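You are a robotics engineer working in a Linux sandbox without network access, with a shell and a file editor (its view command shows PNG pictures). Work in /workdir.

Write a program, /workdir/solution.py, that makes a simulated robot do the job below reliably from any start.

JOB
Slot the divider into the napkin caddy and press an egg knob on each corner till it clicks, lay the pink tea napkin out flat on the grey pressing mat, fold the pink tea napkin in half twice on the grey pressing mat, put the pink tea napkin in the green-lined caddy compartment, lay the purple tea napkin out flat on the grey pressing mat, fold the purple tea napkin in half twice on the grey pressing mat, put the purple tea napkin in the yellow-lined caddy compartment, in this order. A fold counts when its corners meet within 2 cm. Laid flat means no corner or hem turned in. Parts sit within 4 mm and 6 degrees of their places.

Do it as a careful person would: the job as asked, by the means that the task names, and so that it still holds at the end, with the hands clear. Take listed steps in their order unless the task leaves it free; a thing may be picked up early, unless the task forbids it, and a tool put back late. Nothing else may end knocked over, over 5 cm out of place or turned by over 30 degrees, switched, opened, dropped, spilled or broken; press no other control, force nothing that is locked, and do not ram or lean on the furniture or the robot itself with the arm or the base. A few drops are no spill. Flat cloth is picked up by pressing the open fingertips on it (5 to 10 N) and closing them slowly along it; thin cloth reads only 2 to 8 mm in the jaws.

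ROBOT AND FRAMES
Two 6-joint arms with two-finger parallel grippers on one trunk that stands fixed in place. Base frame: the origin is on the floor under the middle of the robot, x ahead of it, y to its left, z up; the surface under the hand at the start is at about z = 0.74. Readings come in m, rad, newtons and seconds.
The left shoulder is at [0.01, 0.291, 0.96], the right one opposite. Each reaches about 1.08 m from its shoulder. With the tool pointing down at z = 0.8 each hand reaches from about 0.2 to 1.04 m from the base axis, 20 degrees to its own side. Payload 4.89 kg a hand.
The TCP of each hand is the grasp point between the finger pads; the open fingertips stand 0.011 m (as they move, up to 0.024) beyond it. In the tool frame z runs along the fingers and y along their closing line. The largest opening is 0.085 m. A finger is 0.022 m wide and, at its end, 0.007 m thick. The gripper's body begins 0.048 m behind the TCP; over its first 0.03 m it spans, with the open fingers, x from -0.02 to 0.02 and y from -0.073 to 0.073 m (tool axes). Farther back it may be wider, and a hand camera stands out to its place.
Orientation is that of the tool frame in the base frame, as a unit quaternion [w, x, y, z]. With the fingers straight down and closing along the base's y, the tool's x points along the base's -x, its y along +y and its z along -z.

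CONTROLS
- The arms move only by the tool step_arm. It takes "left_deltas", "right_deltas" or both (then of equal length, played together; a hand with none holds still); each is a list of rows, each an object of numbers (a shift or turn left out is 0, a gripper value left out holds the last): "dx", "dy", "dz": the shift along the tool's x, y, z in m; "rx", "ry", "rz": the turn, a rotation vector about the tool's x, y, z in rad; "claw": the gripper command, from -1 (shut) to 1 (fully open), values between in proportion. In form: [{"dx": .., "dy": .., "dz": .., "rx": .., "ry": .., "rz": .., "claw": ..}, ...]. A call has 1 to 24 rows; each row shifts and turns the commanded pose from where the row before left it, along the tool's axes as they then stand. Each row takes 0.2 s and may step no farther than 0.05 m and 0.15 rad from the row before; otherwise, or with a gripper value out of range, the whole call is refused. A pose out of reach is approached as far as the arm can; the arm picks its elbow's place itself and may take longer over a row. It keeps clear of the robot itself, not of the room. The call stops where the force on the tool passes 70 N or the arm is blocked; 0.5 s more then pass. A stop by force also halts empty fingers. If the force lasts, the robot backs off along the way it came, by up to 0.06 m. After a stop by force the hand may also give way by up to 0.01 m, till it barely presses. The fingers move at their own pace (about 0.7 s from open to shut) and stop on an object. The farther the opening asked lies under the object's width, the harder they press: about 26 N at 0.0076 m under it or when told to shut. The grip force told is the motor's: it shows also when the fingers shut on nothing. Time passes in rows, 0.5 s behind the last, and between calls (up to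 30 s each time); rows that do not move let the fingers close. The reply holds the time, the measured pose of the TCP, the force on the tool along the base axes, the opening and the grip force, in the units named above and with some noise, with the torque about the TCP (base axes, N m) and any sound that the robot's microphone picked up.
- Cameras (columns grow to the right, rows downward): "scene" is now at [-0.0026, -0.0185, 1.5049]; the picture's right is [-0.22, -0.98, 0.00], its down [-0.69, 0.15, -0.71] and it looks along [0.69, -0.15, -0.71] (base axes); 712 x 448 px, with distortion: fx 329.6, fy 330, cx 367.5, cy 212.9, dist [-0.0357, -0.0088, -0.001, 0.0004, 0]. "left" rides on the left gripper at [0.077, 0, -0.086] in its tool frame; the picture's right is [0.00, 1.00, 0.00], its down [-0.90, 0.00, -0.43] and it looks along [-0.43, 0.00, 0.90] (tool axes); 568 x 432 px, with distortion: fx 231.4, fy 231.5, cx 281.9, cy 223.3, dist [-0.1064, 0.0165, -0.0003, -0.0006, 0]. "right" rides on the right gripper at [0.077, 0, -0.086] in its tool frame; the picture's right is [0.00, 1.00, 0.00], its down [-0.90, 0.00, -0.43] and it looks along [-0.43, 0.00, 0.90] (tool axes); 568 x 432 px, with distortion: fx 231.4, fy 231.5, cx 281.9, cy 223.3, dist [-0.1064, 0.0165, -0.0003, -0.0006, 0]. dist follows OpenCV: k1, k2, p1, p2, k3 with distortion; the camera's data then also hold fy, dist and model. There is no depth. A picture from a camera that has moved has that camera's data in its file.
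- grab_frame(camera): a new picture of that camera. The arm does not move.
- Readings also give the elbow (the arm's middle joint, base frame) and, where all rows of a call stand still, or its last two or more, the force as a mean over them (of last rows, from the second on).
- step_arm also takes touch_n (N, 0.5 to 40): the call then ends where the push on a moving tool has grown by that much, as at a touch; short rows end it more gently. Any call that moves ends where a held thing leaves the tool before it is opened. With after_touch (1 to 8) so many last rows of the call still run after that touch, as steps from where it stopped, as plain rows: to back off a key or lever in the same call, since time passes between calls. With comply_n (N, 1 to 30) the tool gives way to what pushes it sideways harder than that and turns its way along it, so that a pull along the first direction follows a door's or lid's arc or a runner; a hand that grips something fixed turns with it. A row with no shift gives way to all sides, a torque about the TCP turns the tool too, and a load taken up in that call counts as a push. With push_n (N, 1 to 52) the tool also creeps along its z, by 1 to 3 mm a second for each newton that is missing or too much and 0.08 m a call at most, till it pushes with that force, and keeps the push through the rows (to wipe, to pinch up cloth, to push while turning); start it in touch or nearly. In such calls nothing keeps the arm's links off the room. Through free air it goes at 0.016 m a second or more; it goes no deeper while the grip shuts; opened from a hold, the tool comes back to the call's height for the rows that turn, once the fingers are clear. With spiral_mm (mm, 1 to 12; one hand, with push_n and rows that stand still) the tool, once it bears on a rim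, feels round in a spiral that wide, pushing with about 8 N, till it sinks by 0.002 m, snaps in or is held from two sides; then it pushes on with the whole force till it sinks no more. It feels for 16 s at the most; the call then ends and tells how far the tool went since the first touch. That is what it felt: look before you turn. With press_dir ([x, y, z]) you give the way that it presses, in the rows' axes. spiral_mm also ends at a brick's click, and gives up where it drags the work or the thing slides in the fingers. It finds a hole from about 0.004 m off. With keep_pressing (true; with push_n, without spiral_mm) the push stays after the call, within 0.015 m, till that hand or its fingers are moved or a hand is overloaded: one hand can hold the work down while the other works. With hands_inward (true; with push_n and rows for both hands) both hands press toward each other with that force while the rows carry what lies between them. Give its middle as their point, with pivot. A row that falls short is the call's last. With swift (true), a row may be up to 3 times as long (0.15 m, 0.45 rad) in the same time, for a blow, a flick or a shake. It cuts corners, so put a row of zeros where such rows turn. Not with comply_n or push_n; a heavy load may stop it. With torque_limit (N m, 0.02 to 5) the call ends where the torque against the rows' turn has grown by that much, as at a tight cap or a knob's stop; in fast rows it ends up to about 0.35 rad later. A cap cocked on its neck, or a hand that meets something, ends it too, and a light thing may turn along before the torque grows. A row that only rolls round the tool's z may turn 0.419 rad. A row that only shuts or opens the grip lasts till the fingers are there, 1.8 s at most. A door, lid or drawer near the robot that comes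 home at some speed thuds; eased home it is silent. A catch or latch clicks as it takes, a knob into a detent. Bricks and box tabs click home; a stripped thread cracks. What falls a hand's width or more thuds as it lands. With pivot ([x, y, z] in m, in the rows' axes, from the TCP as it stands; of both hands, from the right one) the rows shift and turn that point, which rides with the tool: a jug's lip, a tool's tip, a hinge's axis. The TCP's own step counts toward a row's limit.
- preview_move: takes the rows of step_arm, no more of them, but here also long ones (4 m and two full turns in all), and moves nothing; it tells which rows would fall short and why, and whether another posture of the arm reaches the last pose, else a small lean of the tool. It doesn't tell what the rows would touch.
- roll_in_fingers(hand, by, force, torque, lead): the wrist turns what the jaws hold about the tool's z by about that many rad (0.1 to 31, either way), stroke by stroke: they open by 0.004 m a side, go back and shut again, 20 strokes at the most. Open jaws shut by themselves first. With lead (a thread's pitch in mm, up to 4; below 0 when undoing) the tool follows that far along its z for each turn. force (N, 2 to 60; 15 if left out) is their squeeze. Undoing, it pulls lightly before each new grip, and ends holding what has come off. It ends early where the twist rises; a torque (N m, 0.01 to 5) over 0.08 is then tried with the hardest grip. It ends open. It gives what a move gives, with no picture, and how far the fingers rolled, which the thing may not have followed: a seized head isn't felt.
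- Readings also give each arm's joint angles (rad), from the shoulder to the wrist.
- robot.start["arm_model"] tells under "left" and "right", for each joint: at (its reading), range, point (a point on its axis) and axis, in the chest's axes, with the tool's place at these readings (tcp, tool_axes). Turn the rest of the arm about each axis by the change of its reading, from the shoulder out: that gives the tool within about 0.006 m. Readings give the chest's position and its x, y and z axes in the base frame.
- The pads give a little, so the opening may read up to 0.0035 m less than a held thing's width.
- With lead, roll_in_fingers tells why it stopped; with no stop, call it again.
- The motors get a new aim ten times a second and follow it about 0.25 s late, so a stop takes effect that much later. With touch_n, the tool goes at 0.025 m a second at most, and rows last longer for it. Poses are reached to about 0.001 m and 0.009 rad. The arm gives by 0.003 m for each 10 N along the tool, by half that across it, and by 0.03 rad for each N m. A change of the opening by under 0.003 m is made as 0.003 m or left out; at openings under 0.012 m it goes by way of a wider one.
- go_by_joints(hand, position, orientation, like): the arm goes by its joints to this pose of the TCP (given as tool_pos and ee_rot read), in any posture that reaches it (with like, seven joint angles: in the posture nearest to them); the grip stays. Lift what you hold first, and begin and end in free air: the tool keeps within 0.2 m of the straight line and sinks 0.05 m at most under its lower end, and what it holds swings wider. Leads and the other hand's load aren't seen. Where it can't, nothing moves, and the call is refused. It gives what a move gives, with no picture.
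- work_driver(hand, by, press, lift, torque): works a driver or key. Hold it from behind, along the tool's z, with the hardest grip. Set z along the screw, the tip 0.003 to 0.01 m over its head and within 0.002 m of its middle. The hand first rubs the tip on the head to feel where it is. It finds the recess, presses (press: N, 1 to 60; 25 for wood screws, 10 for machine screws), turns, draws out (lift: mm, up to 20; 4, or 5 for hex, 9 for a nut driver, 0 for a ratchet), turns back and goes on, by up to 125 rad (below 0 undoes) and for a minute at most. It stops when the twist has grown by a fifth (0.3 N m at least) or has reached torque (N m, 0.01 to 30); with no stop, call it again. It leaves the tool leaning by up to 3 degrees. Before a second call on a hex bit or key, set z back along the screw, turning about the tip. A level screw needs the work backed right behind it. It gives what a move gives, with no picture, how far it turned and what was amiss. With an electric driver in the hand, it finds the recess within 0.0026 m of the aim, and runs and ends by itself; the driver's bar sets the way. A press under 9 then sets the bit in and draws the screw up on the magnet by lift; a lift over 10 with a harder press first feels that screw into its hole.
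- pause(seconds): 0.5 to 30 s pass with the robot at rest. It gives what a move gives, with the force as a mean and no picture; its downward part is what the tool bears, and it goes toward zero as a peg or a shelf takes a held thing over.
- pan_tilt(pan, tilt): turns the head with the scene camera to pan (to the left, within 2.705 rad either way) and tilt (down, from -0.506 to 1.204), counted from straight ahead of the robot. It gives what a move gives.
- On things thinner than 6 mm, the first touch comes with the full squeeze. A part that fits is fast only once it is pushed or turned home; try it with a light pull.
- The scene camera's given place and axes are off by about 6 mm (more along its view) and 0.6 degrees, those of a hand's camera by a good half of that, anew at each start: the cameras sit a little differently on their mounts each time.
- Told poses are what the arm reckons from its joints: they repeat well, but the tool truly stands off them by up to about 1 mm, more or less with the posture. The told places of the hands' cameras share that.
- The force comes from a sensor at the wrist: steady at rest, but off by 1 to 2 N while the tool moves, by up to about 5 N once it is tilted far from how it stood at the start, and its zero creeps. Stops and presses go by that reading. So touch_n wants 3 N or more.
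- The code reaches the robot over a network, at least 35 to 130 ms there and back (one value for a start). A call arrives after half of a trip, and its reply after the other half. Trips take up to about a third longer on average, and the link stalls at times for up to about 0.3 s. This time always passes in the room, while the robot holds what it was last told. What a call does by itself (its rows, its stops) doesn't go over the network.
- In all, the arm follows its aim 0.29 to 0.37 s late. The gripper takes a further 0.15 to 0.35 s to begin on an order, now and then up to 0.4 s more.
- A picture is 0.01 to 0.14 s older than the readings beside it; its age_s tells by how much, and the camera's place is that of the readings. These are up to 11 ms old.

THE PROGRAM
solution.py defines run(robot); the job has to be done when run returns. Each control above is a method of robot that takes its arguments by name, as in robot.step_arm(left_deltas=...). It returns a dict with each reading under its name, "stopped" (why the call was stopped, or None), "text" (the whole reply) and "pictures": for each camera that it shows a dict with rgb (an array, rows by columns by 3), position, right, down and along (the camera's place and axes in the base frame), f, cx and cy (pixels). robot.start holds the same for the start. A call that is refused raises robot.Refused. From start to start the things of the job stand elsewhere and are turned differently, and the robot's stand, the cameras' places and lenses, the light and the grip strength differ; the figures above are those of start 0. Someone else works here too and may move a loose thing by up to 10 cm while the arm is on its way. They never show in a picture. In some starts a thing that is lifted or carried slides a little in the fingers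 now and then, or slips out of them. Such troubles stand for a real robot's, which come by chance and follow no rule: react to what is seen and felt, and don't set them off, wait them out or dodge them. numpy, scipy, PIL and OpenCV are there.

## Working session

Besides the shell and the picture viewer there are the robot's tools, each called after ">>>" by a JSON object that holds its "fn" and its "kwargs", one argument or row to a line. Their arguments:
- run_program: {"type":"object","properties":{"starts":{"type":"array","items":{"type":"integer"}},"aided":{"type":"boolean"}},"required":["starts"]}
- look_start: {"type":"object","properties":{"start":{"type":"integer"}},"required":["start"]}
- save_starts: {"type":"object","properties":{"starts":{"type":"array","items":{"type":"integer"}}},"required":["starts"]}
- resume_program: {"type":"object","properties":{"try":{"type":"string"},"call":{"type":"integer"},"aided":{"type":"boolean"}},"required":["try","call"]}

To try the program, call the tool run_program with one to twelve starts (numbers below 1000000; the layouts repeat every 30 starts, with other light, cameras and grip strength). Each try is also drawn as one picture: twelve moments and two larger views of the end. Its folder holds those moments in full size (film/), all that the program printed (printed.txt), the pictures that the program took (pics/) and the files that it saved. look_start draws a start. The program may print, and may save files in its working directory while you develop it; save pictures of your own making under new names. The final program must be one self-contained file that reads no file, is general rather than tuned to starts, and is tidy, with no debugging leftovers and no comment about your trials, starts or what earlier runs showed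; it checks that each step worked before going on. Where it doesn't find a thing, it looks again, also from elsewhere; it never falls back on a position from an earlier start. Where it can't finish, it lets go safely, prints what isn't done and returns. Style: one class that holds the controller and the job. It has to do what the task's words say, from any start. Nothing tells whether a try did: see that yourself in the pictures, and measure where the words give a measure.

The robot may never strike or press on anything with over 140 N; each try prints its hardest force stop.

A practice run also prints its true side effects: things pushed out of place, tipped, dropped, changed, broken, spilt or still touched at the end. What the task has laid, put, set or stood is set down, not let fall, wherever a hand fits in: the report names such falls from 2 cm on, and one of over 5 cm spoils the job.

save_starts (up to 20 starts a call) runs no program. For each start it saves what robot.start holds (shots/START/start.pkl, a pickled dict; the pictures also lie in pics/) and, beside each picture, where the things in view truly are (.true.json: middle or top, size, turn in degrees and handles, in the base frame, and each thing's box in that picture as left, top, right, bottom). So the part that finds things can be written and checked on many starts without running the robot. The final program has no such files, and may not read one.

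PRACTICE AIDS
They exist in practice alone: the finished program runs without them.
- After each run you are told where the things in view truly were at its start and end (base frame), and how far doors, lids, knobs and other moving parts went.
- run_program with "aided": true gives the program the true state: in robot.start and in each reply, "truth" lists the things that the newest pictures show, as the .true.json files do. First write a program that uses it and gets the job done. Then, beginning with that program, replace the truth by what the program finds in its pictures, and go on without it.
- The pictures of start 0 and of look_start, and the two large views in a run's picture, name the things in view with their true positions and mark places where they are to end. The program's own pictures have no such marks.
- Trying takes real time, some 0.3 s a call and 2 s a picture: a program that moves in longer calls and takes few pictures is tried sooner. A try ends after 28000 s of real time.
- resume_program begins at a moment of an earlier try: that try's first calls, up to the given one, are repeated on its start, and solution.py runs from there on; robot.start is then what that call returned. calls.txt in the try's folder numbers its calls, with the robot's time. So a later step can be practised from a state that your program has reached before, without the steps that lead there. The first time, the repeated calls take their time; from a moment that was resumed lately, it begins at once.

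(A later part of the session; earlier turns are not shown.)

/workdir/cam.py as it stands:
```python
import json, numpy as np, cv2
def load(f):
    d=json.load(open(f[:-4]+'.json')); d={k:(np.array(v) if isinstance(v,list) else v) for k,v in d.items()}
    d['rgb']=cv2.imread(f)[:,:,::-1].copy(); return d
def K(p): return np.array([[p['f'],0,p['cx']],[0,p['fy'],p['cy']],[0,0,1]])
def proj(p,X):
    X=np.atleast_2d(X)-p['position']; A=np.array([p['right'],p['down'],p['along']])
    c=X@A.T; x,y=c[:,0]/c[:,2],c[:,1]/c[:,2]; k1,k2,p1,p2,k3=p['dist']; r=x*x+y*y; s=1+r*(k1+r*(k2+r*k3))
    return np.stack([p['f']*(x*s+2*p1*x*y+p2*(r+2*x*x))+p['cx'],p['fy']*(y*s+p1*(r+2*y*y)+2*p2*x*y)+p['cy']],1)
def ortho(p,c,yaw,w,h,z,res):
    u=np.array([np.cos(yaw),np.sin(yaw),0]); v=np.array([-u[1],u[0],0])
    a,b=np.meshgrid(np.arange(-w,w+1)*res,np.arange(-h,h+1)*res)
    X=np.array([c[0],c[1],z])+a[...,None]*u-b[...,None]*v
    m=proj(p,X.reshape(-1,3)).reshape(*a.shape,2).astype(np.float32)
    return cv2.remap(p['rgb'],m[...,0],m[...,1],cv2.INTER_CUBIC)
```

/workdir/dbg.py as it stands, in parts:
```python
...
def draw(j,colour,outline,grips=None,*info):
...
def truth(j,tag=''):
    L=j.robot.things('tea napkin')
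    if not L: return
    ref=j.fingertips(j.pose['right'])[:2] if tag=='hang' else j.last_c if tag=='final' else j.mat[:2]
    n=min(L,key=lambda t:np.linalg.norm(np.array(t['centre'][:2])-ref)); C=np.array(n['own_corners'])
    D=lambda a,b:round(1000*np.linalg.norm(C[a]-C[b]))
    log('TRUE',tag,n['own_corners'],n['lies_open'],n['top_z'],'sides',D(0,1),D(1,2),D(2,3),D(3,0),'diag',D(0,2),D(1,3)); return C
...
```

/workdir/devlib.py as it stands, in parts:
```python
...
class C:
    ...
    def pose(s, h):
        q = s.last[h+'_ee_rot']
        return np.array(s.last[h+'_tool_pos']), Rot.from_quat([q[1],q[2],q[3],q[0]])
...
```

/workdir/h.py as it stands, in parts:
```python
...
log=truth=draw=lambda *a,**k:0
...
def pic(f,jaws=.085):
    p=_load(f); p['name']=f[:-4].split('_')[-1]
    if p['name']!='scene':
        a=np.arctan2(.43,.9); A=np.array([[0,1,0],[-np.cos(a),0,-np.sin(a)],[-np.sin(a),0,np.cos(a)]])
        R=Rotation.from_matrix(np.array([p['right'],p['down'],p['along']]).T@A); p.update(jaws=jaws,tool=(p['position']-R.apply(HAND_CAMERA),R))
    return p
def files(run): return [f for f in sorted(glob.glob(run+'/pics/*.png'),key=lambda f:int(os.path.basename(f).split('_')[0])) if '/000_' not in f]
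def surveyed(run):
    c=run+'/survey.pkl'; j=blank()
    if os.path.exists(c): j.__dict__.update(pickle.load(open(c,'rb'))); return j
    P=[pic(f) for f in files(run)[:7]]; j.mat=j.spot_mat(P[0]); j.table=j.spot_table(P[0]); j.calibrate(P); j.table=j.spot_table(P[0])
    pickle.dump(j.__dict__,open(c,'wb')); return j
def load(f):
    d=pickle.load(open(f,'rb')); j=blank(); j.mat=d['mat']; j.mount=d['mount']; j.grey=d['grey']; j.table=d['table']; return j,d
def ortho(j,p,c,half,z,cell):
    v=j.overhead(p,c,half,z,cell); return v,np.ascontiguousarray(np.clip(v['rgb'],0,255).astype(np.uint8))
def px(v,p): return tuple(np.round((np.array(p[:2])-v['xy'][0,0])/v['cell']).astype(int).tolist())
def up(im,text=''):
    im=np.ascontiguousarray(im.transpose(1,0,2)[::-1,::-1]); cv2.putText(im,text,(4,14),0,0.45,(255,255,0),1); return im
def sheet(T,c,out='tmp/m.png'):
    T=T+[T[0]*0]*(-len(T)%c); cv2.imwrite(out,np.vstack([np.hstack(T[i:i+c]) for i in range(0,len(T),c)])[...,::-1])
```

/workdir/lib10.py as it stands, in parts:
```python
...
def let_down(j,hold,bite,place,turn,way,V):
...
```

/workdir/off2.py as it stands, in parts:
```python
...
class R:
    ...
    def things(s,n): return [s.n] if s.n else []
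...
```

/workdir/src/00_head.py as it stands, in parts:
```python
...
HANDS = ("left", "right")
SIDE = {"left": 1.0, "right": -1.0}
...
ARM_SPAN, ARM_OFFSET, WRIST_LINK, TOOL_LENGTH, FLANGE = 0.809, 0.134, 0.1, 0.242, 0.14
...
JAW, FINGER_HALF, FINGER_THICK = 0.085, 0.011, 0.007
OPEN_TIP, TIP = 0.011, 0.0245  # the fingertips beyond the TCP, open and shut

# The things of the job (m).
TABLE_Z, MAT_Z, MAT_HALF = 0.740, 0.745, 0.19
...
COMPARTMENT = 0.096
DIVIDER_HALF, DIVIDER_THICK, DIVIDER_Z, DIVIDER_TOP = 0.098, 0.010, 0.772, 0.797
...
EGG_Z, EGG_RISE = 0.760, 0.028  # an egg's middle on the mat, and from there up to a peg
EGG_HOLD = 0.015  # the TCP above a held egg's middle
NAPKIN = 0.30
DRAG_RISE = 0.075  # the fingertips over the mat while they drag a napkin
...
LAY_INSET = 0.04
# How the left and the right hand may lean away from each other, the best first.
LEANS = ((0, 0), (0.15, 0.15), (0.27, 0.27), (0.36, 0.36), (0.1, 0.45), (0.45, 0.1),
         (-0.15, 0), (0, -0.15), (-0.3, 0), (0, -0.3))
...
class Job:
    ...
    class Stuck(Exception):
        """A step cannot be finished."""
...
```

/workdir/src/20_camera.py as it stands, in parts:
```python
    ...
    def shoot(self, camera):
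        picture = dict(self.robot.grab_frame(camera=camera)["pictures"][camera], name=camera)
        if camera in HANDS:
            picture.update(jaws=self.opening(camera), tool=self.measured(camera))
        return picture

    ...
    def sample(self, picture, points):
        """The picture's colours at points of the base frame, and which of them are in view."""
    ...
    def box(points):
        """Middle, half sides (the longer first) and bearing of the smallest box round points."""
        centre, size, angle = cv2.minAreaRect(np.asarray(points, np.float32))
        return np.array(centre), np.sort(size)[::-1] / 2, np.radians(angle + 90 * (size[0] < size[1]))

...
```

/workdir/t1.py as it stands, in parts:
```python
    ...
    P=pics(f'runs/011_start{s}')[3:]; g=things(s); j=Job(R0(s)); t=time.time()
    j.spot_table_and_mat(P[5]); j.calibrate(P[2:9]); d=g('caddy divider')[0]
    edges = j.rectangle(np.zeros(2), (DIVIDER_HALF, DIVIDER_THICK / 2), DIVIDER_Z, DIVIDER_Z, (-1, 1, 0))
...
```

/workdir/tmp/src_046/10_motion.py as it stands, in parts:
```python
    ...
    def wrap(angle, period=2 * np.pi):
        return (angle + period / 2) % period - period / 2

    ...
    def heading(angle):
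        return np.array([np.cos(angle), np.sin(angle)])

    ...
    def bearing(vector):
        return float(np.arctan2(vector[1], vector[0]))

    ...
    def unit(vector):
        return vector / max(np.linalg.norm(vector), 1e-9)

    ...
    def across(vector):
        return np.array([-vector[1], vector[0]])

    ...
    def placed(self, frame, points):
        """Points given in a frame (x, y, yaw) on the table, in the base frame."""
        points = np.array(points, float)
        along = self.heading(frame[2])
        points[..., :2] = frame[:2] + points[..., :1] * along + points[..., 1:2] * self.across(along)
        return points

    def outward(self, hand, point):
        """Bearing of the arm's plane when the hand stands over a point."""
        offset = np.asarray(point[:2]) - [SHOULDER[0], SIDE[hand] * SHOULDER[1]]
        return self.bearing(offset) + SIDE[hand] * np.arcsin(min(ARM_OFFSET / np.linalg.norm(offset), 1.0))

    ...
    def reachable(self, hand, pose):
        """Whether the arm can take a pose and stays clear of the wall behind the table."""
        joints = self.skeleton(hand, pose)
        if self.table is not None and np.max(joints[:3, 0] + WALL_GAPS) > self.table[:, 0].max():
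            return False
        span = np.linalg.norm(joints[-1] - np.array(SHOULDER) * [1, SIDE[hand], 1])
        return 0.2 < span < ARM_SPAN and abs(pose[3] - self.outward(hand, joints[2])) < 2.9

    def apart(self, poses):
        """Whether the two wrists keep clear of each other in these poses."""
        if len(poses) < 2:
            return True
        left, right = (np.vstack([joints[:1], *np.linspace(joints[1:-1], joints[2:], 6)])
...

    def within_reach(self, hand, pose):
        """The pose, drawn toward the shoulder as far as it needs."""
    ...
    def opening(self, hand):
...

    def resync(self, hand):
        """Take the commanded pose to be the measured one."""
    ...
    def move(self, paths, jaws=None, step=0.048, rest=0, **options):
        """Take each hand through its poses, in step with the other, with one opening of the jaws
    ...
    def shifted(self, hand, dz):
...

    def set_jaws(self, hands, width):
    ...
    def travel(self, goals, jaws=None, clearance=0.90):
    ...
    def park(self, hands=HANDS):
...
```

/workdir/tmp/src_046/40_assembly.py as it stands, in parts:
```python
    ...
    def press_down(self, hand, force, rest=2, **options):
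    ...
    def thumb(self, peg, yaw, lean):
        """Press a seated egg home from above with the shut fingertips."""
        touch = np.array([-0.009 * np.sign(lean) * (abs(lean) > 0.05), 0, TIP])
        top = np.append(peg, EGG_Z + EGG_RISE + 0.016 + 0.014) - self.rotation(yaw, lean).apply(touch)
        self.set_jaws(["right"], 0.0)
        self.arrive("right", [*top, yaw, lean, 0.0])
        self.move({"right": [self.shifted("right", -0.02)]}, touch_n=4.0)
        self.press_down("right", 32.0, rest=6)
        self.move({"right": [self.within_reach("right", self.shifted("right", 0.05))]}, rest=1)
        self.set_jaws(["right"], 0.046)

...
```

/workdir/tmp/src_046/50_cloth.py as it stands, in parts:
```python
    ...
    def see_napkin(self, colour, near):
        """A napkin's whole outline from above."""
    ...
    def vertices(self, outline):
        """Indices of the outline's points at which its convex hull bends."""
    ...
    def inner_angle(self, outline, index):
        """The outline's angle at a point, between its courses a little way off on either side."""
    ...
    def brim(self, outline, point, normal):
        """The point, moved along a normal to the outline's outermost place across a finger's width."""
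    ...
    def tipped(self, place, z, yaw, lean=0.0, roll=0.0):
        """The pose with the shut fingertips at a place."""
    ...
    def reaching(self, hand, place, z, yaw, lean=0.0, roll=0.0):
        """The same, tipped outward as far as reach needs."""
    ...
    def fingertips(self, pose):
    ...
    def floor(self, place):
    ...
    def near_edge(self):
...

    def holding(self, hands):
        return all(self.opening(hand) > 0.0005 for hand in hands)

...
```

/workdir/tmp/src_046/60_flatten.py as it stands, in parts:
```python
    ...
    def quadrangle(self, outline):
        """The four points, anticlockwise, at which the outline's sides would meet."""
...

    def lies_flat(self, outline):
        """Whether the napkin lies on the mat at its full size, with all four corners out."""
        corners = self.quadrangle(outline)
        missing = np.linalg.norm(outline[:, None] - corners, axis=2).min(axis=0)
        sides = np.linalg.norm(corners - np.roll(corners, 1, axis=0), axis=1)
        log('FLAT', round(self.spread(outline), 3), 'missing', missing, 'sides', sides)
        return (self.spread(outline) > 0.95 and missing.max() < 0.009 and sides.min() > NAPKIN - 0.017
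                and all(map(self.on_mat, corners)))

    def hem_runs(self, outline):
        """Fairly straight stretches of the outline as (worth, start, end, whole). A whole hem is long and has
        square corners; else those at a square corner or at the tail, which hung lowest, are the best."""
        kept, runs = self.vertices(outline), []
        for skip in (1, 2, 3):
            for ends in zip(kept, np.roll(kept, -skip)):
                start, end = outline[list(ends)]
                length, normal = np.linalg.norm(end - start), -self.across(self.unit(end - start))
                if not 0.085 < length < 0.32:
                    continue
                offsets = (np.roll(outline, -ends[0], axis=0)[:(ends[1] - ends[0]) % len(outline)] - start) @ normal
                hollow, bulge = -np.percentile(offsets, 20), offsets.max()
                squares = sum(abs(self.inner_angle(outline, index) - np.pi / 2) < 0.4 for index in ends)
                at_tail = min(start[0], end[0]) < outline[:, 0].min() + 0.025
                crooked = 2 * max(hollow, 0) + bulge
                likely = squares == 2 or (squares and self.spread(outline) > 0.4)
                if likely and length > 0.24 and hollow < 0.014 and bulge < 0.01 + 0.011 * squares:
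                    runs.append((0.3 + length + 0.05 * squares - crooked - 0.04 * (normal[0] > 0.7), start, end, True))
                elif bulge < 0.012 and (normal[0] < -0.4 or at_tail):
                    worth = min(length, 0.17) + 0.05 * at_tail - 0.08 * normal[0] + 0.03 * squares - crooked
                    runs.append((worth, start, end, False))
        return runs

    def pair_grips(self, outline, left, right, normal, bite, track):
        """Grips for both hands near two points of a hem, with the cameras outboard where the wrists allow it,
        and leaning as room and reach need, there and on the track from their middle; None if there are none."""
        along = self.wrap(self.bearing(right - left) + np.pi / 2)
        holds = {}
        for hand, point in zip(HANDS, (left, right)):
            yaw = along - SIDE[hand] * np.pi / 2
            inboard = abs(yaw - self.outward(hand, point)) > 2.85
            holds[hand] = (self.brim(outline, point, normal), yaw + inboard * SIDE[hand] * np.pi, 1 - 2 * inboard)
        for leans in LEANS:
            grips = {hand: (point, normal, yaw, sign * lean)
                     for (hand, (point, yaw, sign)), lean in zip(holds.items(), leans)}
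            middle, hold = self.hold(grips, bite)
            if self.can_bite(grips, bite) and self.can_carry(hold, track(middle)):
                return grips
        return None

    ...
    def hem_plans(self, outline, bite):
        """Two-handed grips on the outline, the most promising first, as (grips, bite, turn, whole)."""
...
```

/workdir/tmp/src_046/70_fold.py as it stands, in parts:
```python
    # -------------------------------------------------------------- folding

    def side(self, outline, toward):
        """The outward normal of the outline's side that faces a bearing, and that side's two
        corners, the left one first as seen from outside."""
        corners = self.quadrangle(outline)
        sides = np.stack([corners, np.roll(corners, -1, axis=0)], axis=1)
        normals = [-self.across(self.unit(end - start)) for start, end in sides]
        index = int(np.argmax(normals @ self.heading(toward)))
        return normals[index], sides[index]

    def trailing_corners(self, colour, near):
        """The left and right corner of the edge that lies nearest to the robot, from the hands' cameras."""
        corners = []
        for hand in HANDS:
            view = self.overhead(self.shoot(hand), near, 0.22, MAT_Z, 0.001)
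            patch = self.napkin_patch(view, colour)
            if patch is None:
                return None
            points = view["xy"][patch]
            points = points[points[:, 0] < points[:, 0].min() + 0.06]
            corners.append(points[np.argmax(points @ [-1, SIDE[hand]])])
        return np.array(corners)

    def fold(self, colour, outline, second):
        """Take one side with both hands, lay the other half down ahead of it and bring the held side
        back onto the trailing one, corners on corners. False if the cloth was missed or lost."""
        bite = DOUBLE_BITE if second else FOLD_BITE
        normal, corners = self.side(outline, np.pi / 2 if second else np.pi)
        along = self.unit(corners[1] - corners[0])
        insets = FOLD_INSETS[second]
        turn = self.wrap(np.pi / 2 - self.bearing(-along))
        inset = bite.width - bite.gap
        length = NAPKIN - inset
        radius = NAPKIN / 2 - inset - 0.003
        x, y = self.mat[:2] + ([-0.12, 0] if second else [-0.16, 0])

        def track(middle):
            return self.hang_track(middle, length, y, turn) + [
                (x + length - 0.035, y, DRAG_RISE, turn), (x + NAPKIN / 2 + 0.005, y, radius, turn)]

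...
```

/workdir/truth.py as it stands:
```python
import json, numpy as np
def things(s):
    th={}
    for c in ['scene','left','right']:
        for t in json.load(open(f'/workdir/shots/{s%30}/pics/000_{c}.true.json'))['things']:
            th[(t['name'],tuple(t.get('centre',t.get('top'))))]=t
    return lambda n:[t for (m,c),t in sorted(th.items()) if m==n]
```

```bash
cd /workdir && cp -r src tmp/src_047pre && python3 - <<'E'
import re
def sub(f,a,b,n=1):
    s=open(f).read(); assert a in s,(f,a); open(f,'w').write(s.replace(a,b,n))
s=open('src/00_head.py').read()
a=s.index('NAPKIN = 0.30'); b=s.index('# How the left and the right hand may lean')
s=s[:a]+'''NAPKIN = 0.297
LEDGE = 0.008  # how far the lower layer is to show beyond the upper one after the first fold

# How the jaws work on cloth, along a normal through a point: their first and last opening, the inner
# finger's place (None if both fingers move alike), how much lower the outer one stands, and the push.
Stroke = namedtuple("Stroke", "first last anchor step force")
HEAP_PLOUGH = Stroke(0.040, 0.0, -0.034, 0.0022, 10.0)
HEM_PLOUGH = Stroke(0.036, 0.0, -0.030, 0.0014, 10.0)
SPINE_PLOUGH = Stroke(0.036, 0.0, -0.031, 0.0030, 10.0)
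PINCH = Stroke(0.030, 0.0, None, 0.0, 8.0)
LEAST_OPENING = 0.0125  # under which the jaws do not move in small steps
COMB = (-0.0004, 7.0)
LAY_INSET = 0.022
CREST_TILT = 0.0
STOW_TILT = 0.0
'''+s[b:]
s=s.replace("OPEN_TIP, TIP = 0.011, 0.0245  # the fingertips beyond the TCP, open and shut\n","OPEN_TIP, TIP = 0.011, 0.0245  # the fingertips beyond the TCP, open and shut\nFINGER_LINK, FINGER_INSET = 0.05715, 0.0935  # a finger swings on this link, shut at this share of it inward\n")
open('src/00_head.py','w').write(s)
sub('src/10_motion.py','return 0.2 < span < ARM_SPAN and','return span < ARM_SPAN and')

s=open('src/50_cloth.py').read()
a=s.index('    def holding(self'); 
s=s[:a]+'''    def holding(self, hand):
        return self.opening(hand) > 0.001

    def stroke_poses(self, grips, stroke, width, rise=0.0):
        """The hands' poses at one opening of a stroke; a grip is (point, normal, yaw, lean)."""
        drawn_back = TIP - OPEN_TIP + FINGER_LINK * (np.cos(np.arcsin(JAW / 2 / FINGER_LINK - FINGER_INSET))
                                                     - np.cos(np.arcsin(width / 2 / FINGER_LINK - FINGER_INSET)))
        slope = stroke.step / (max(width, 0.016) + FINGER_THICK)
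        rise += abs(slope) * (width + FINGER_THICK) / 2 - drawn_back
        poses = {}
        for hand, (point, normal, yaw, lean) in grips.items():
            place = point if stroke.anchor is None else point + (stroke.anchor + width / 2) * normal
            roll = -slope * np.sign(self.across(self.heading(yaw)) @ normal)
            poses[hand] = self.tipped(place, self.floor(point) + FINGER_HALF * abs(np.sin(lean)) + rise, yaw, lean, roll)
        return poses

    def can_take(self, poses):
        return self.apart(poses) and all(map(self.reachable, poses, poses.values()))

    def can_stroke(self, grips, stroke):
        return all(self.can_take(self.stroke_poses(grips, stroke, width, rise))
                   for width, rise in ((stroke.first, 0.04), (stroke.last, -0.005)))

    def lone_grip(self, point, normal, stroke):
        """A grip for one hand that can make a stroke there, as upright as may be; or None."""
        for lean in (0.0, 0.15, 0.3):
            for hand in HANDS if point[1] > -0.05 else HANDS[::-1]:
                plane = self.outward(hand, point)
                yaw = plane + self.wrap(self.bearing(normal) + np.pi / 2 - plane, np.pi)
                grips = {hand: (point, normal, yaw, lean)}
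                if point[0] > self.near_edge() + 0.02 and self.can_stroke(grips, stroke):
                    return grips
        return None

    def pair_grips(self, points, normal, stroke, track=None):
        """Grips for the left and the right hand at two points, with the cameras outboard where the wrists allow
        it, and leaning as room and reach need, there and on the track from their middle; None if there are none."""
        along = self.wrap(self.bearing(points[1] - points[0]) + np.pi / 2)
        holds = {}
        for hand, point in zip(HANDS, points):
            yaw = along - SIDE[hand] * np.pi / 2
            inboard = abs(yaw - self.outward(hand, point)) > 2.85
            holds[hand] = (point, yaw + inboard * SIDE[hand] * np.pi, 1 - 2 * inboard)
        for leans in LEANS:
            grips = {hand: (point, normal, yaw, sign * lean)
                     for (hand, (point, yaw, sign)), lean in zip(holds.items(), leans)}
            middle, hold = self.hold(grips, stroke)
            if self.can_stroke(grips, stroke) and (track is None or self.can_carry(hold, track(middle))):
                return grips
        return None

    def reach_poses(self, poses, jaws=None, **options):
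        return self.move({hand: [pose] for hand, pose in poses.items()}, jaws, **options)

    def bear_down(self, grips, stroke):
        """Bring the fingertips down where a stroke begins, till they press; False if they did not get there."""
        self.park([hand for hand in HANDS if hand not in grips])
        if not self.travel(self.stroke_poses(grips, stroke, stroke.first, 0.07), stroke.first, 0.84):
            return False
        self.reach_poses(self.stroke_poses(grips, stroke, stroke.first, 0.002), step=0.018)
        return self.reach_poses({hand: self.pose[hand] for hand in grips}, rest=2, push_n=stroke.force)

    def rise(self, hands, height):
        """Lift the hands out of a push."""
        self.reach_poses({hand: self.shifted(hand, height) for hand in hands}, step=0.012, rest=1)
        for hand in hands:
            self.resync(hand)

    def work_jaws(self, grips, stroke):
        """Press the fingertips on the cloth and slowly open or shut them along it; True if that went through."""
        done = self.bear_down(grips, stroke)
        if done:
            log('PRESS', tuple(stroke), {hand: (self.reading[hand + "_moment"], self.reading[hand + "_ft_force"]) for hand in grips})
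            last = max(stroke.last, LEAST_OPENING)
            widths = [*np.linspace(stroke.first, last, int(abs(last - stroke.first) / 0.004) + 1), stroke.last]
            stages = [self.stroke_poses(grips, stroke, width) for width in widths]
            paths = {}
            for hand in grips:
                path = self.pose[hand] + [poses[hand] - stages[0][hand] for poses in stages]
                paths[hand] = np.stack([(path[:-1] + path[1:]) / 2, path[1:]], axis=1).reshape(-1, 6)
            done = self.move(paths, np.repeat(widths[1:], 2), rest=0 if stroke.last else 3, **stroke_options(stroke))
            if not stroke.last and any(self.reading[hand + "_gripper_force"] < 2 for hand in grips):
                self.set_jaws(grips, 0.0)
            log('STROKED', {hand: (self.reading[hand + "_moment"], self.reading[hand + "_ft_force"], self.opening(hand)) for hand in grips})
        self.rise(grips, 0.018)
        return done

    def take(self, grips, stroke):
        """Pick up cloth; True if every hand got some, else they let go again."""
        caught = self.work_jaws(grips, stroke) and all(map(self.holding, grips))
        log('BITE', caught, tuple(stroke), {hand: self.opening(hand) for hand in grips})
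        if not caught:
            self.release(grips)
        return caught

    def hold(self, grips, stroke):
        """The middle between the shut fingertips, and each hand's offset from it and attitude."""
        poses = self.stroke_poses(grips, stroke._replace(step=0.0), 0.0)
        middle = np.mean([self.fingertips(pose)[:2] for pose in poses.values()], axis=0)
        return middle, {hand: (self.fingertips(pose)[:2] - middle, pose[3:]) for hand, pose in poses.items()}

    def held_poses(self, hold, x, y, rise, turn, *tilt):
        """The hands' poses with the hold's middle at a place over the mat, turned, and tipped toward x and y."""
        poses = {}
        for hand, (offset, (yaw, *slant)) in hold.items():
            slant = slant + self.placed(np.array([0, 0, -yaw - turn]), tilt or (0.0, 0.0))
            poses[hand] = self.reaching(hand, self.placed(np.array([x, y, turn]), offset), MAT_Z + rise, yaw + turn, *slant)
        return poses

    def can_carry(self, hold, track):
        stages = np.array([[poses[hand] for hand in hold] for poses in (self.held_poses(hold, *point) for point in track)])
        stages = np.concatenate(np.linspace(stages[:-1], stages[1:], 4))
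        return all(self.apart(dict(zip(hold, poses))) for poses in stages)

    def carry(self, hold, track, step=0.045):
        """Take a hold through waypoints for as long as a hand has cloth; True if every hand still has."""
        stages = [self.held_poses(hold, *point) for point in track]
        while stages and any(map(self.holding, hold)):
            if self.move({hand: [poses[hand] for poses in stages] for hand in hold}, step=step, rest=1):
                break
            gaps = [sum(np.linalg.norm(poses[hand][:3] - self.pose[hand][:3]) for hand in hold) for poses in stages]
            self.reach_poses(stages[int(np.argmin(gaps))], step=step)
            stages = stages[int(np.argmin(gaps)) + 1:]
        return all(map(self.holding, hold))

    def drag_track(self, middle, turn, length, x, y, tilt=0.0):
        """Waypoints that lift cloth of some length till it hangs free, let it down in front of the table and
        draw it over the table's edge, which irons out what trails, to a place on the mat."""
        front, rise = self.near_edge() - (0.05 if length < NAPKIN else 0.07), min(0.3 * length, 0.075)
        halfway = 0.6 * middle + 0.4 * np.array([front, y])
        return [(*middle, 0.04, 0.0), (*halfway, length + 0.03, turn / 2), (front, y, length + 0.02, turn),
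                (front, y, rise, turn), (x - 0.12, y, rise, turn), (x - 0.02, y, 0.025, turn, -tilt, 0.0),
                (x, y, 0.009, turn, -tilt, 0.0)]

    def drag(self, grips, stroke, track):
        """Take the napkin and lay it down along a track; True if no hand missed or lost it."""
        if not self.take(grips, stroke):
            return False
        middle, hold = self.hold(grips, stroke)
        track = track(middle)
        lifted(self, hold, track, stroke)
        kept = self.carry(hold, track[:4]) and self.carry(hold, track[4:], 0.035)
        if not kept:
            self.carry(hold, self.drag_track(middle, track[-1][3], NAPKIN, self.mat[0] + 0.15, track[-1][1])[4:])
        let_down(self, hold, stroke)
        return kept

    def release(self, hands, width=0.015):
        """Open a little and draw the fingers off the cloth along their length."""
        self.set_jaws(hands, width)
        back = {hand: self.pose[hand] - np.append(self.aim[hand][1].apply([0, 0, 0.04]), [0, 0, 0]) for hand in hands}
        self.reach_poses({hand: self.within_reach(hand, pose) for hand, pose in back.items()}, step=0.02)

'''
open('src/50_cloth.py','w').write(s)

s=open('src/60_flatten.py').read()
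a=s.index('    def lies_flat('); b=s.index('    def hem_runs('); c=s.index('    def pair_grips(')
s=s[:a]+'''    def flaws(self, outline):
        """Where the brim of a spread napkin falls short of its square, as (depth, point, normal), the worst first."""
        corners, flaws = self.quadrangle(outline), []
        ways = [self.unit(corners[k + 1] - corners[k] + corners[k - 2] - corners[k - 1]) for k in (0, 1)]
        for axes in (np.array(ways), np.array(ways[::-1])):
            along, aside = np.linalg.solve(axes.T, outline.T)
            stations = np.linspace(*np.percentile(aside, [12, 88]) + [0.014, -0.014], 24)
            threads = [along[np.abs(aside - station) < 0.003] for station in stations]
            ends = np.array([(-thread.min(), thread.max()) for thread in threads])
            short = np.percentile(ends, 75, axis=0) - ends + 0.003 * np.array([-1, 1]) * axes[0, 0]
            for station, end, index in zip(stations, ends, short.argmax(axis=1)):
                sign = 2 * index - 1
                flaws.append((NAPKIN - end.sum(), [sign * end[index], station] @ axes, sign * axes[0]))
        for corner in corners:
            diagonal = self.unit(corner - corners.mean(axis=0))
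            depth = np.min((corner - outline) @ diagonal)
            flaws.append((depth, corner - depth * diagonal, diagonal))
        worst = []
        for flaw in sorted(flaws, key=lambda flaw: -flaw[0]):
            if flaw[0] > 0.007 and all(np.linalg.norm(flaw[1] - other[1]) > 0.045 for other in worst):
                worst.append(flaw)
        return worst

    def comb(self, depth, point, normal):
        """Pin the cloth with one finger and wipe outward with the other, which turns a hem or corner out."""
        depth = min(depth, 0.028)
        stroke = Stroke(LEAST_OPENING, 2 * depth + 0.028, -depth - 0.026, *COMB)
        grips = self.lone_grip(point, normal, stroke)
        return grips is not None and self.work_jaws(grips, stroke)

'''+s[b:c]+'''    def hem_plans(self, outline):
        """Two-handed ways to lay the napkin anew, the most promising first, as (grips, stroke, track)."""
        plans = []
        for worth, start, end, whole in self.hem_runs(outline):
            along = self.unit(end - start)
            normal, inset = -self.across(along), np.clip((np.linalg.norm(end - start) - 0.09) / 3, 0.013, LAY_INSET)
            first, second = (self.brim(outline, point, normal) for point in (start + inset * along, end - inset * along))
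            for points, facing, cost in (((second, first), 0.0, 0.0), ((first, second), np.pi, 0.04 * whole)):
                turn = self.wrap(facing - self.bearing(normal))
                length, ahead = (NAPKIN - 0.02, 0.105) if whole else (0.39, 0.14)
                track = partial(self.drag_track, turn=turn, length=length, x=self.mat[0] + ahead, y=self.mat[1])
                if abs(turn) < 1.85 and min(first[0], second[0]) > self.near_edge() + 0.02:
                    plans.append((worth - cost - 0.01 * max(turn, 0), points, normal, track))
        for _, points, normal, track in sorted(plans, key=lambda plan: -plan[0]):
            grips = self.pair_grips(points, normal, HEM_PLOUGH, track)
            if grips:
                yield grips, HEM_PLOUGH, track

    def tip_plans(self, outline, laid):
        """One-handed ways, beside the outline's tips: the tail first if it was laid, else the farthest out."""
        def worth(index):
            stands_out = np.linalg.norm(outline[index] - outline.mean(axis=0))
            return -outline[index, 0] if laid else stands_out - 0.03 * self.inner_angle(outline, index)

        for index in sorted(self.vertices(outline), key=worth, reverse=True):
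            for way in (1, -1):
                behind, point, ahead = np.take(outline, index + 35 * way + np.array([-15, 0, 15]), axis=0, mode="wrap")
                normal = -self.across(self.unit(ahead - behind))
                grips = self.lone_grip(self.brim(outline, point, normal), normal, HEAP_PLOUGH)
                for hand in grips or ():
                    y = self.mat[1] + np.clip(SIDE[hand] * 0.1 - self.mat[1], -0.06, 0.06)
                    yield grips, HEAP_PLOUGH, partial(self.drag_track, turn=0.0, length=0.39, x=self.mat[0] + 0.19, y=y)

    def flatten(self, colour, near=None):
        """Lay the napkin out again and again, each time by the best hem that shows, and comb out what stays
        turned in; returns its flat outline."""
        laid, missed, spreads, combed = near is not None, [], [], 0
        for _ in range(24):
            outline = self.see_napkin(colour, near)
            near, spread = outline.mean(axis=0), self.spread(outline)
            if spread > 0.88 and all(map(self.on_mat, outline[::20])):
                flaws = self.flaws(outline)
                show_flaws(self, colour, outline, flaws, combed)
                if not flaws or combed and flaws[0][0] < 0.01 and spread > 0.96:
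                    return outline
                if combed < 3 and flaws[0][0] < 0.045:
                    for flaw in flaws[:4]:
                        self.comb(*flaw)
                    combed += 1
                    continue
            self.park()
            stalled = len(spreads) > 2 and max(*spreads[-2:], spread) < min(spreads[-3] + 0.05, 0.8)
            for plan in chain(self.hem_plans(outline) if laid and not stalled else (), self.tip_plans(outline, laid)):
                place = np.mean([grip[0] for grip in plan[0].values()], axis=0)
                if sum(np.linalg.norm(place - other) < 0.025 for other in missed) < 2:
                    break
            else:
                break
            draw(self, colour, outline, plan[0])
            if self.drag(*plan):
                near, laid, missed, combed = self.mat[:2], True, [], 0
                spreads = [] if stalled else spreads + [spread]
            else:
                missed.append(place)
        raise self.Stuck(f"the {colour} napkin does not lie flat")

'''
open('src/60_flatten.py','w').write(s)
E
cat > t17.py <<'E'
from h import *
T=[]
for f in sorted(glob.glob(sys.argv[1]))[::int(sys.argv[2])]:
    j,d=load(f); o=d['outline']
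    if j.spread(o)<.88: continue
    v,im=ortho(j,d['pic'],j.box(o)[0],.19,MAT_Z,.0013)
    if d['nap']:
        for p in d['nap']['own_corners']: cv2.circle(im,px(v,p),4,(0,255,0),1)
    F=j.flaws(o)
    for dep,p,n in F: cv2.line(im,px(v,p),px(v,p+dep*n),(255,255,0),2)
    T.append(up(im,'%s %.2f %s'%(f[14:-4],j.spread(o),[round(1000*x[0]) for x in F])))
print(len(T)); sheet(T[:24],6)
E
python3 t17.py 'runs/046_*/d*.pkl' 4
```

```text
31
```

View /workdir/tmp/m.png

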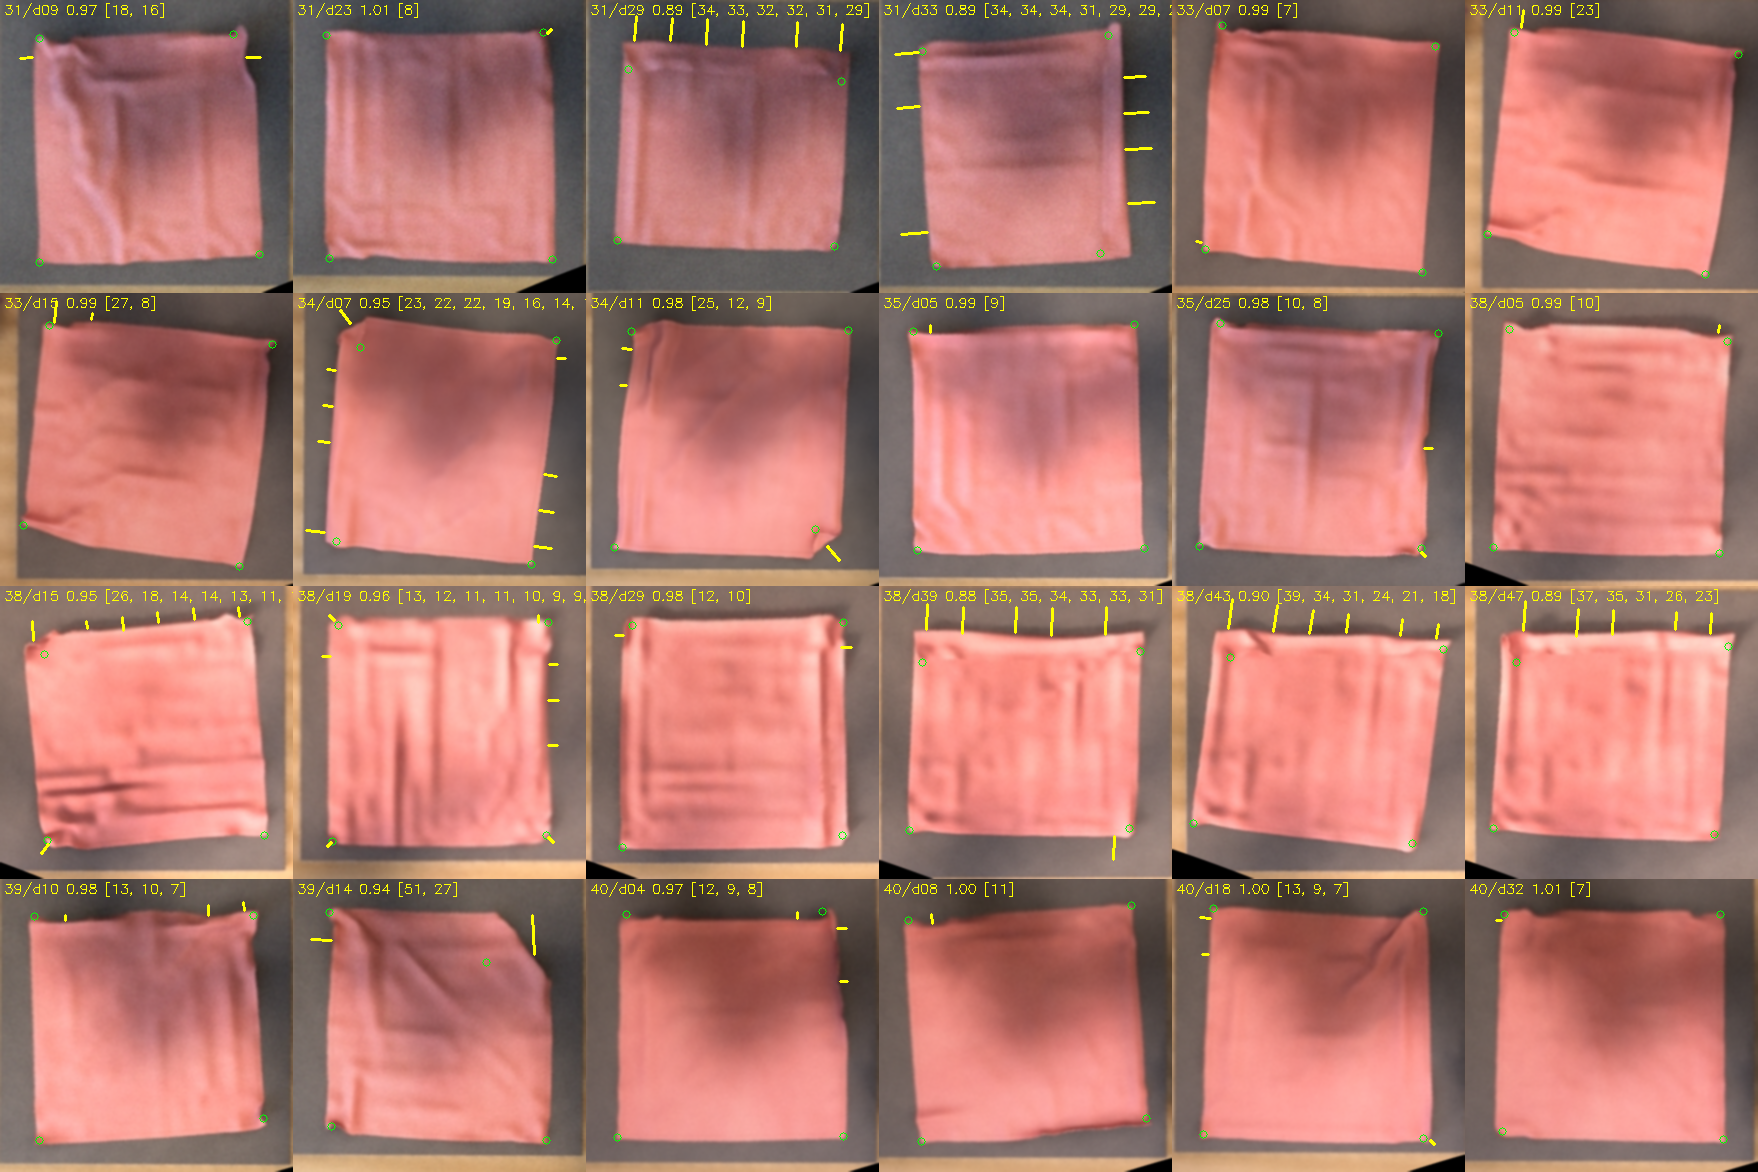

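```bash
cd /workdir && python3 - <<'E'
def sub(f,a,b,n=1):
    s=open(f).read(); assert a in s,(f,a); open(f,'w').write(s.replace(a,b,n))
sub('src/60_flatten.py','''        corners, flaws = self.quadrangle(outline), []
''','''        corners, flaws, worst = self.quadrangle(outline), [], []
''')
sub('src/60_flatten.py','''            flaws.append((depth, corner - depth * diagonal, diagonal))
        worst = []
''','''            (worst if depth > 0.012 else flaws).append((depth, corner - depth * diagonal, diagonal))
''')
sub('src/60_flatten.py','''                worst.append(flaw)
        return worst
''','''                worst.append(flaw)
        return sorted(worst, key=lambda flaw: -flaw[0])
''')
open('src/70_fold.py','w').write('''    # -------------------------------------------------------------- folding

    def corners_of(self, outline):
        """The outline's corners as [[near left, near right], [far left, far right]]."""
        corners = self.quadrangle(outline)
        first = int(np.argmin(corners[:, 0] + np.roll(corners, -1, axis=0)[:, 0]))
        return np.roll(corners, -first, axis=0)[[[0, 1], [3, 2]]]

    def fold(self, points, turn, y):
        """Pinch both ends of a fold line, lift the halves off the mat and lay them down one on the other,
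        the crest ahead; the left hand's point comes first. True if no hand missed or lost the cloth."""
        x = np.clip(0.64, self.mat[0] - 0.02, self.mat[0] + 0.13)
        track = partial(self.drag_track, turn=turn, length=NAPKIN / 2, x=x, y=y, tilt=CREST_TILT)
        grips = self.pair_grips(points, self.across(self.unit(points[0] - points[1])), PINCH, track)
        show_fold(self, grips, points, turn)
        self.park()
        return grips is not None and self.drag(grips, PINCH, track)

    def fold_first(self, outline):
        """Fold the near half onto the far one, a little short of it."""
        near, far = self.corners_of(outline)
        outward = self.unit(near[0] + far[0] - near[1] - far[1])
        points = []
        for hand, start, end in zip(HANDS, near, far):
            half = (NAPKIN + np.linalg.norm(end - start)) / 4
            middle = start + (half - LEDGE / 2 - 0.001) * self.unit(end - start)
            points.append(self.brim(outline, middle, SIDE[hand] * outward) - 0.016 * SIDE[hand] * outward)
        return self.fold(points, self.wrap(np.pi / 2 - self.bearing(points[0] - points[1])), self.mat[1])

    def nudge(self, points, shifts):
        """Press lightly on the upper layer at two points and slide them."""
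        stroke = Stroke(0.0, 0.0, None, 0.0, NUDGE_FORCE)
        grips = self.pair_grips(points, self.across(self.unit(points[0] - points[1])), stroke)
        if grips and self.bear_down(grips, stroke):
            self.reach_poses({hand: self.pose[hand] + [*shift, 0, 0, 0, 0] for hand, shift in zip(HANDS, shifts)},
                             step=0.003, rest=1)
        self.rise(HANDS, 0.018)

    def fold_second(self, outline):
        """Fold the halved napkin across, with one pinch on the ledge of its lower layer and one at its spine."""
        near, far = self.corners_of(outline)
        ahead = self.across(self.unit(near[1] - near[0]))
        hem = self.brim(outline, near.mean(axis=0), -ahead)
        spine = self.brim(outline, hem + (far.mean(axis=0) - hem) @ ahead * ahead, ahead)
        points = [hem + 0.012 * ahead, spine - 0.0145 * ahead]
        if hem[1] > 0:
            points.reverse()
        return self.fold(points, self.wrap(np.pi / 2 - self.bearing(points[0] - points[1])), self.mat[1])

    # -------------------------------------------------------------- stowing

    def stow(self, outline, sign):
        """Take the folded napkin by its spine and draw it over the caddy's wall into a compartment."""
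        stroke = SPINE_PLOUGH
        far = self.corners_of(outline)[1]
        normal = self.across(self.unit(far[1] - far[0]))
        centre = self.placed(self.caddy, [sign * COMPARTMENT, 0.0])
        inward = self.wrap(self.caddy[2], np.pi) - np.pi / 2
        inward = self.wrap(inward, np.pi)
        turn = self.wrap(inward - self.bearing(normal))
        grips = {"right": (self.brim(outline, far.mean(axis=0), normal), normal, self.bearing(normal) + np.pi / 2, 0.0)}
        show_fold(self, grips, None, turn)
        if not self.take(grips, stroke):
            return False
        middle, hold = self.hold(grips, stroke)
        way = self.heading(inward)
        end = 0.082 + stroke.anchor
        track = [(*middle, 0.05, 0.0), (*(middle - 0.03 * normal), 0.17, 0.0), (*(centre - 0.135 * way), 0.17, turn),
                 (*(centre - 0.125 * way), 0.13, turn), (*(centre - 0.06 * way), 0.085, turn), (*(centre + 0.03 * way), 0.05, turn),
                 (*(centre + (end + 0.008) * way), 0.03, turn), (*(centre + end * way), 0.018, turn, *(-STOW_TILT * way))]
        self.carry(hold, track[:3], 0.03); self.shoot('scene'); truth(self, 'hang')
        kept = self.carry(hold, track[3:], 0.025)
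        self.release(["right"])
        return kept
''')
sub('src/00_head.py','STOW_TILT = 0.0\n','STOW_TILT = 0.0\nNUDGE_FORCE = 4.0\n')
sub('src/40_assembly.py','EGG_Z + EGG_RISE + 0.016 + 0.014) -','EGG_Z + EGG_RISE + 0.016 + 0.02) -')
sub('src/40_assembly.py','''        self.move({"right": [self.shifted("right", -0.02)]}, touch_n=4.0)
        self.press_down("right", 32.0''','''        self.move({"right": [self.shifted("right", -0.026)]}, touch_n=4.0)
        self.press_down("right", 32.0''')
E
sed -n 1,200p t14.py | head -40; grep -n "divider" runs/046_start35/log.txt | head; grep -n -i "divider" runs/046_start35/printed.txt | head -5; ls runs/046_start35/pics | head -20
```

```text
import re,glob,sys,numpy as np,ast,collections
np.set_printoptions(precision=0,suppress=True,linewidth=200)
C=lambda m:np.array(ast.literal_eval(m[m.index('[['):m.index(']]')+2]))
lay=collections.defaultdict(list); fold=collections.defaultdict(list); two=collections.defaultdict(list); bite=collections.defaultdict(list)
for d in sorted(glob.glob(f'runs/{sys.argv[1]}_*')):
    L=open(d+'/log.txt').read().split('\n'); s=d[-2:]
    for i,l in enumerate(L):
        if l.startswith('BITE'):
            b=l[5:l.index(')')+1]; o=ast.literal_eval(l[l.index('{'):]); bite[b]+= [round(1000*v[0],1) for v in o.values()]
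        if l.startswith('LAID'): lx=float(l.split()[1])
        if l.startswith('TRUE lay'):
            c=C(l); f=np.argsort(-c[:,0])[:2]; f=f[np.argsort(-c[f,1])]; op=float(l[l.index(']]')+2:].split()[0])
            lay[' '.join(l.split()[2:4])].append('%s:%.2f %d dx%d,%d z%d,%d'%(s,op,1000*np.linalg.norm(c[f[0],:2]-c[f[1],:2]),*(1000*(c[f,0]-lx)),*(1000*(c[f,2]-.745))))
        if l.startswith('TRUE mid'):
            M=C(l); v=l.split()[2]; lo=np.argsort(M[:,0])[:2]; up=np.argsort(M[:,0])[2:]; lo=lo[np.argsort(-M[lo,1])]; up=up[np.argsort(-M[up,1])]
        if l.startswith('TRUE fold1'):
            c=C(l); fold[v].append(s+' '+' '.join(str(1000*(c[up[k]]-c[lo[k]])) for k in (0,1))); prev=c
        if l.startswith('TWO'):
            a=l.split(); c=C(L[i+1]); k=0 if a[2]=='1' else 1; off=1000*(prev[lo[k]]-prev[up[k]])
            two[a[1]].append('%s lean%s bottom out %d,%d  open %.1f z lo %d up %d'%(s,a[3],off[1]*int(a[2]),-off[0],1000*float(a[-2]),1000*(c[lo[k],2]-.745),1000*(c[up[k],2]-.745)))
for k in sorted(lay): print(k,' | '.join(lay[k]))
for k in sorted(fold): print(k,' | '.join(fold[k]))
for k in sorted(two): print('TWO',k); print('   '+'\n   '.join(two[k]))
for k in sorted(bite): b=np.array(bite[k]); print(k,len(b),'miss',(b<.5).sum(),'thin',((b>.5)&(b<1.3)).sum(),'thick',(b>4).sum())
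14:divider [ 0.5484 -0.058   2.027 ] 0.797 caddy [ 0.6275 -0.411   2.9313]
000_left.json
000_left.png
000_right.json
000_right.png
000_scene.json
000_scene.png
002_scene.json
002_scene.png
004_left.json
004_left.png
007_left.json
007_left.png
009_left.json
009_left.png
013_right.json
013_right.png
016_right.json
016_right.png
018_right.json
018_right.png
```

```bash
cd /workdir && sed -i '/inward = self.wrap(inward, np.pi)/d' src/70_fold.py && cat > t18.py <<'E'
from h import *
T=[]
for run in sorted(glob.glob('runs/04[56]_*')):
    j=surveyed(run); s=int(run.split('start')[1]); tr=things(s)('caddy divider')[0]; c=np.array(tr['centre'][:2]); yaw=np.radians(tr['yaw'])
    best=None
    for f in files(run)[7:12]:
        if 'right' not in f: continue
        p=pic(f)
        if abs(p['position'][2]-.985)<.01: best=p
    if best is None: continue
    a,b=np.meshgrid(np.arange(-.13,.13,.0006),np.arange(-.025,.025,.0006))
    rgb,seen=j.sample(best,j.placed(np.array([*c,yaw]),np.stack([a,b,0*a+DIVIDER_Z],-1)))
    im=np.ascontiguousarray(np.clip(rgb,0,255).astype(np.uint8)); cv2.putText(im,run[5:],(4,12),0,.4,(255,255,0),1)
    for e in (-.098,.098): cv2.line(im,(int((e+.13)/.0006),0),(int((e+.13)/.0006),15),(0,255,0),1)
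    T.append(im)
sheet(T,3)
E
python3 t18.py
```

```text
(no output)
```

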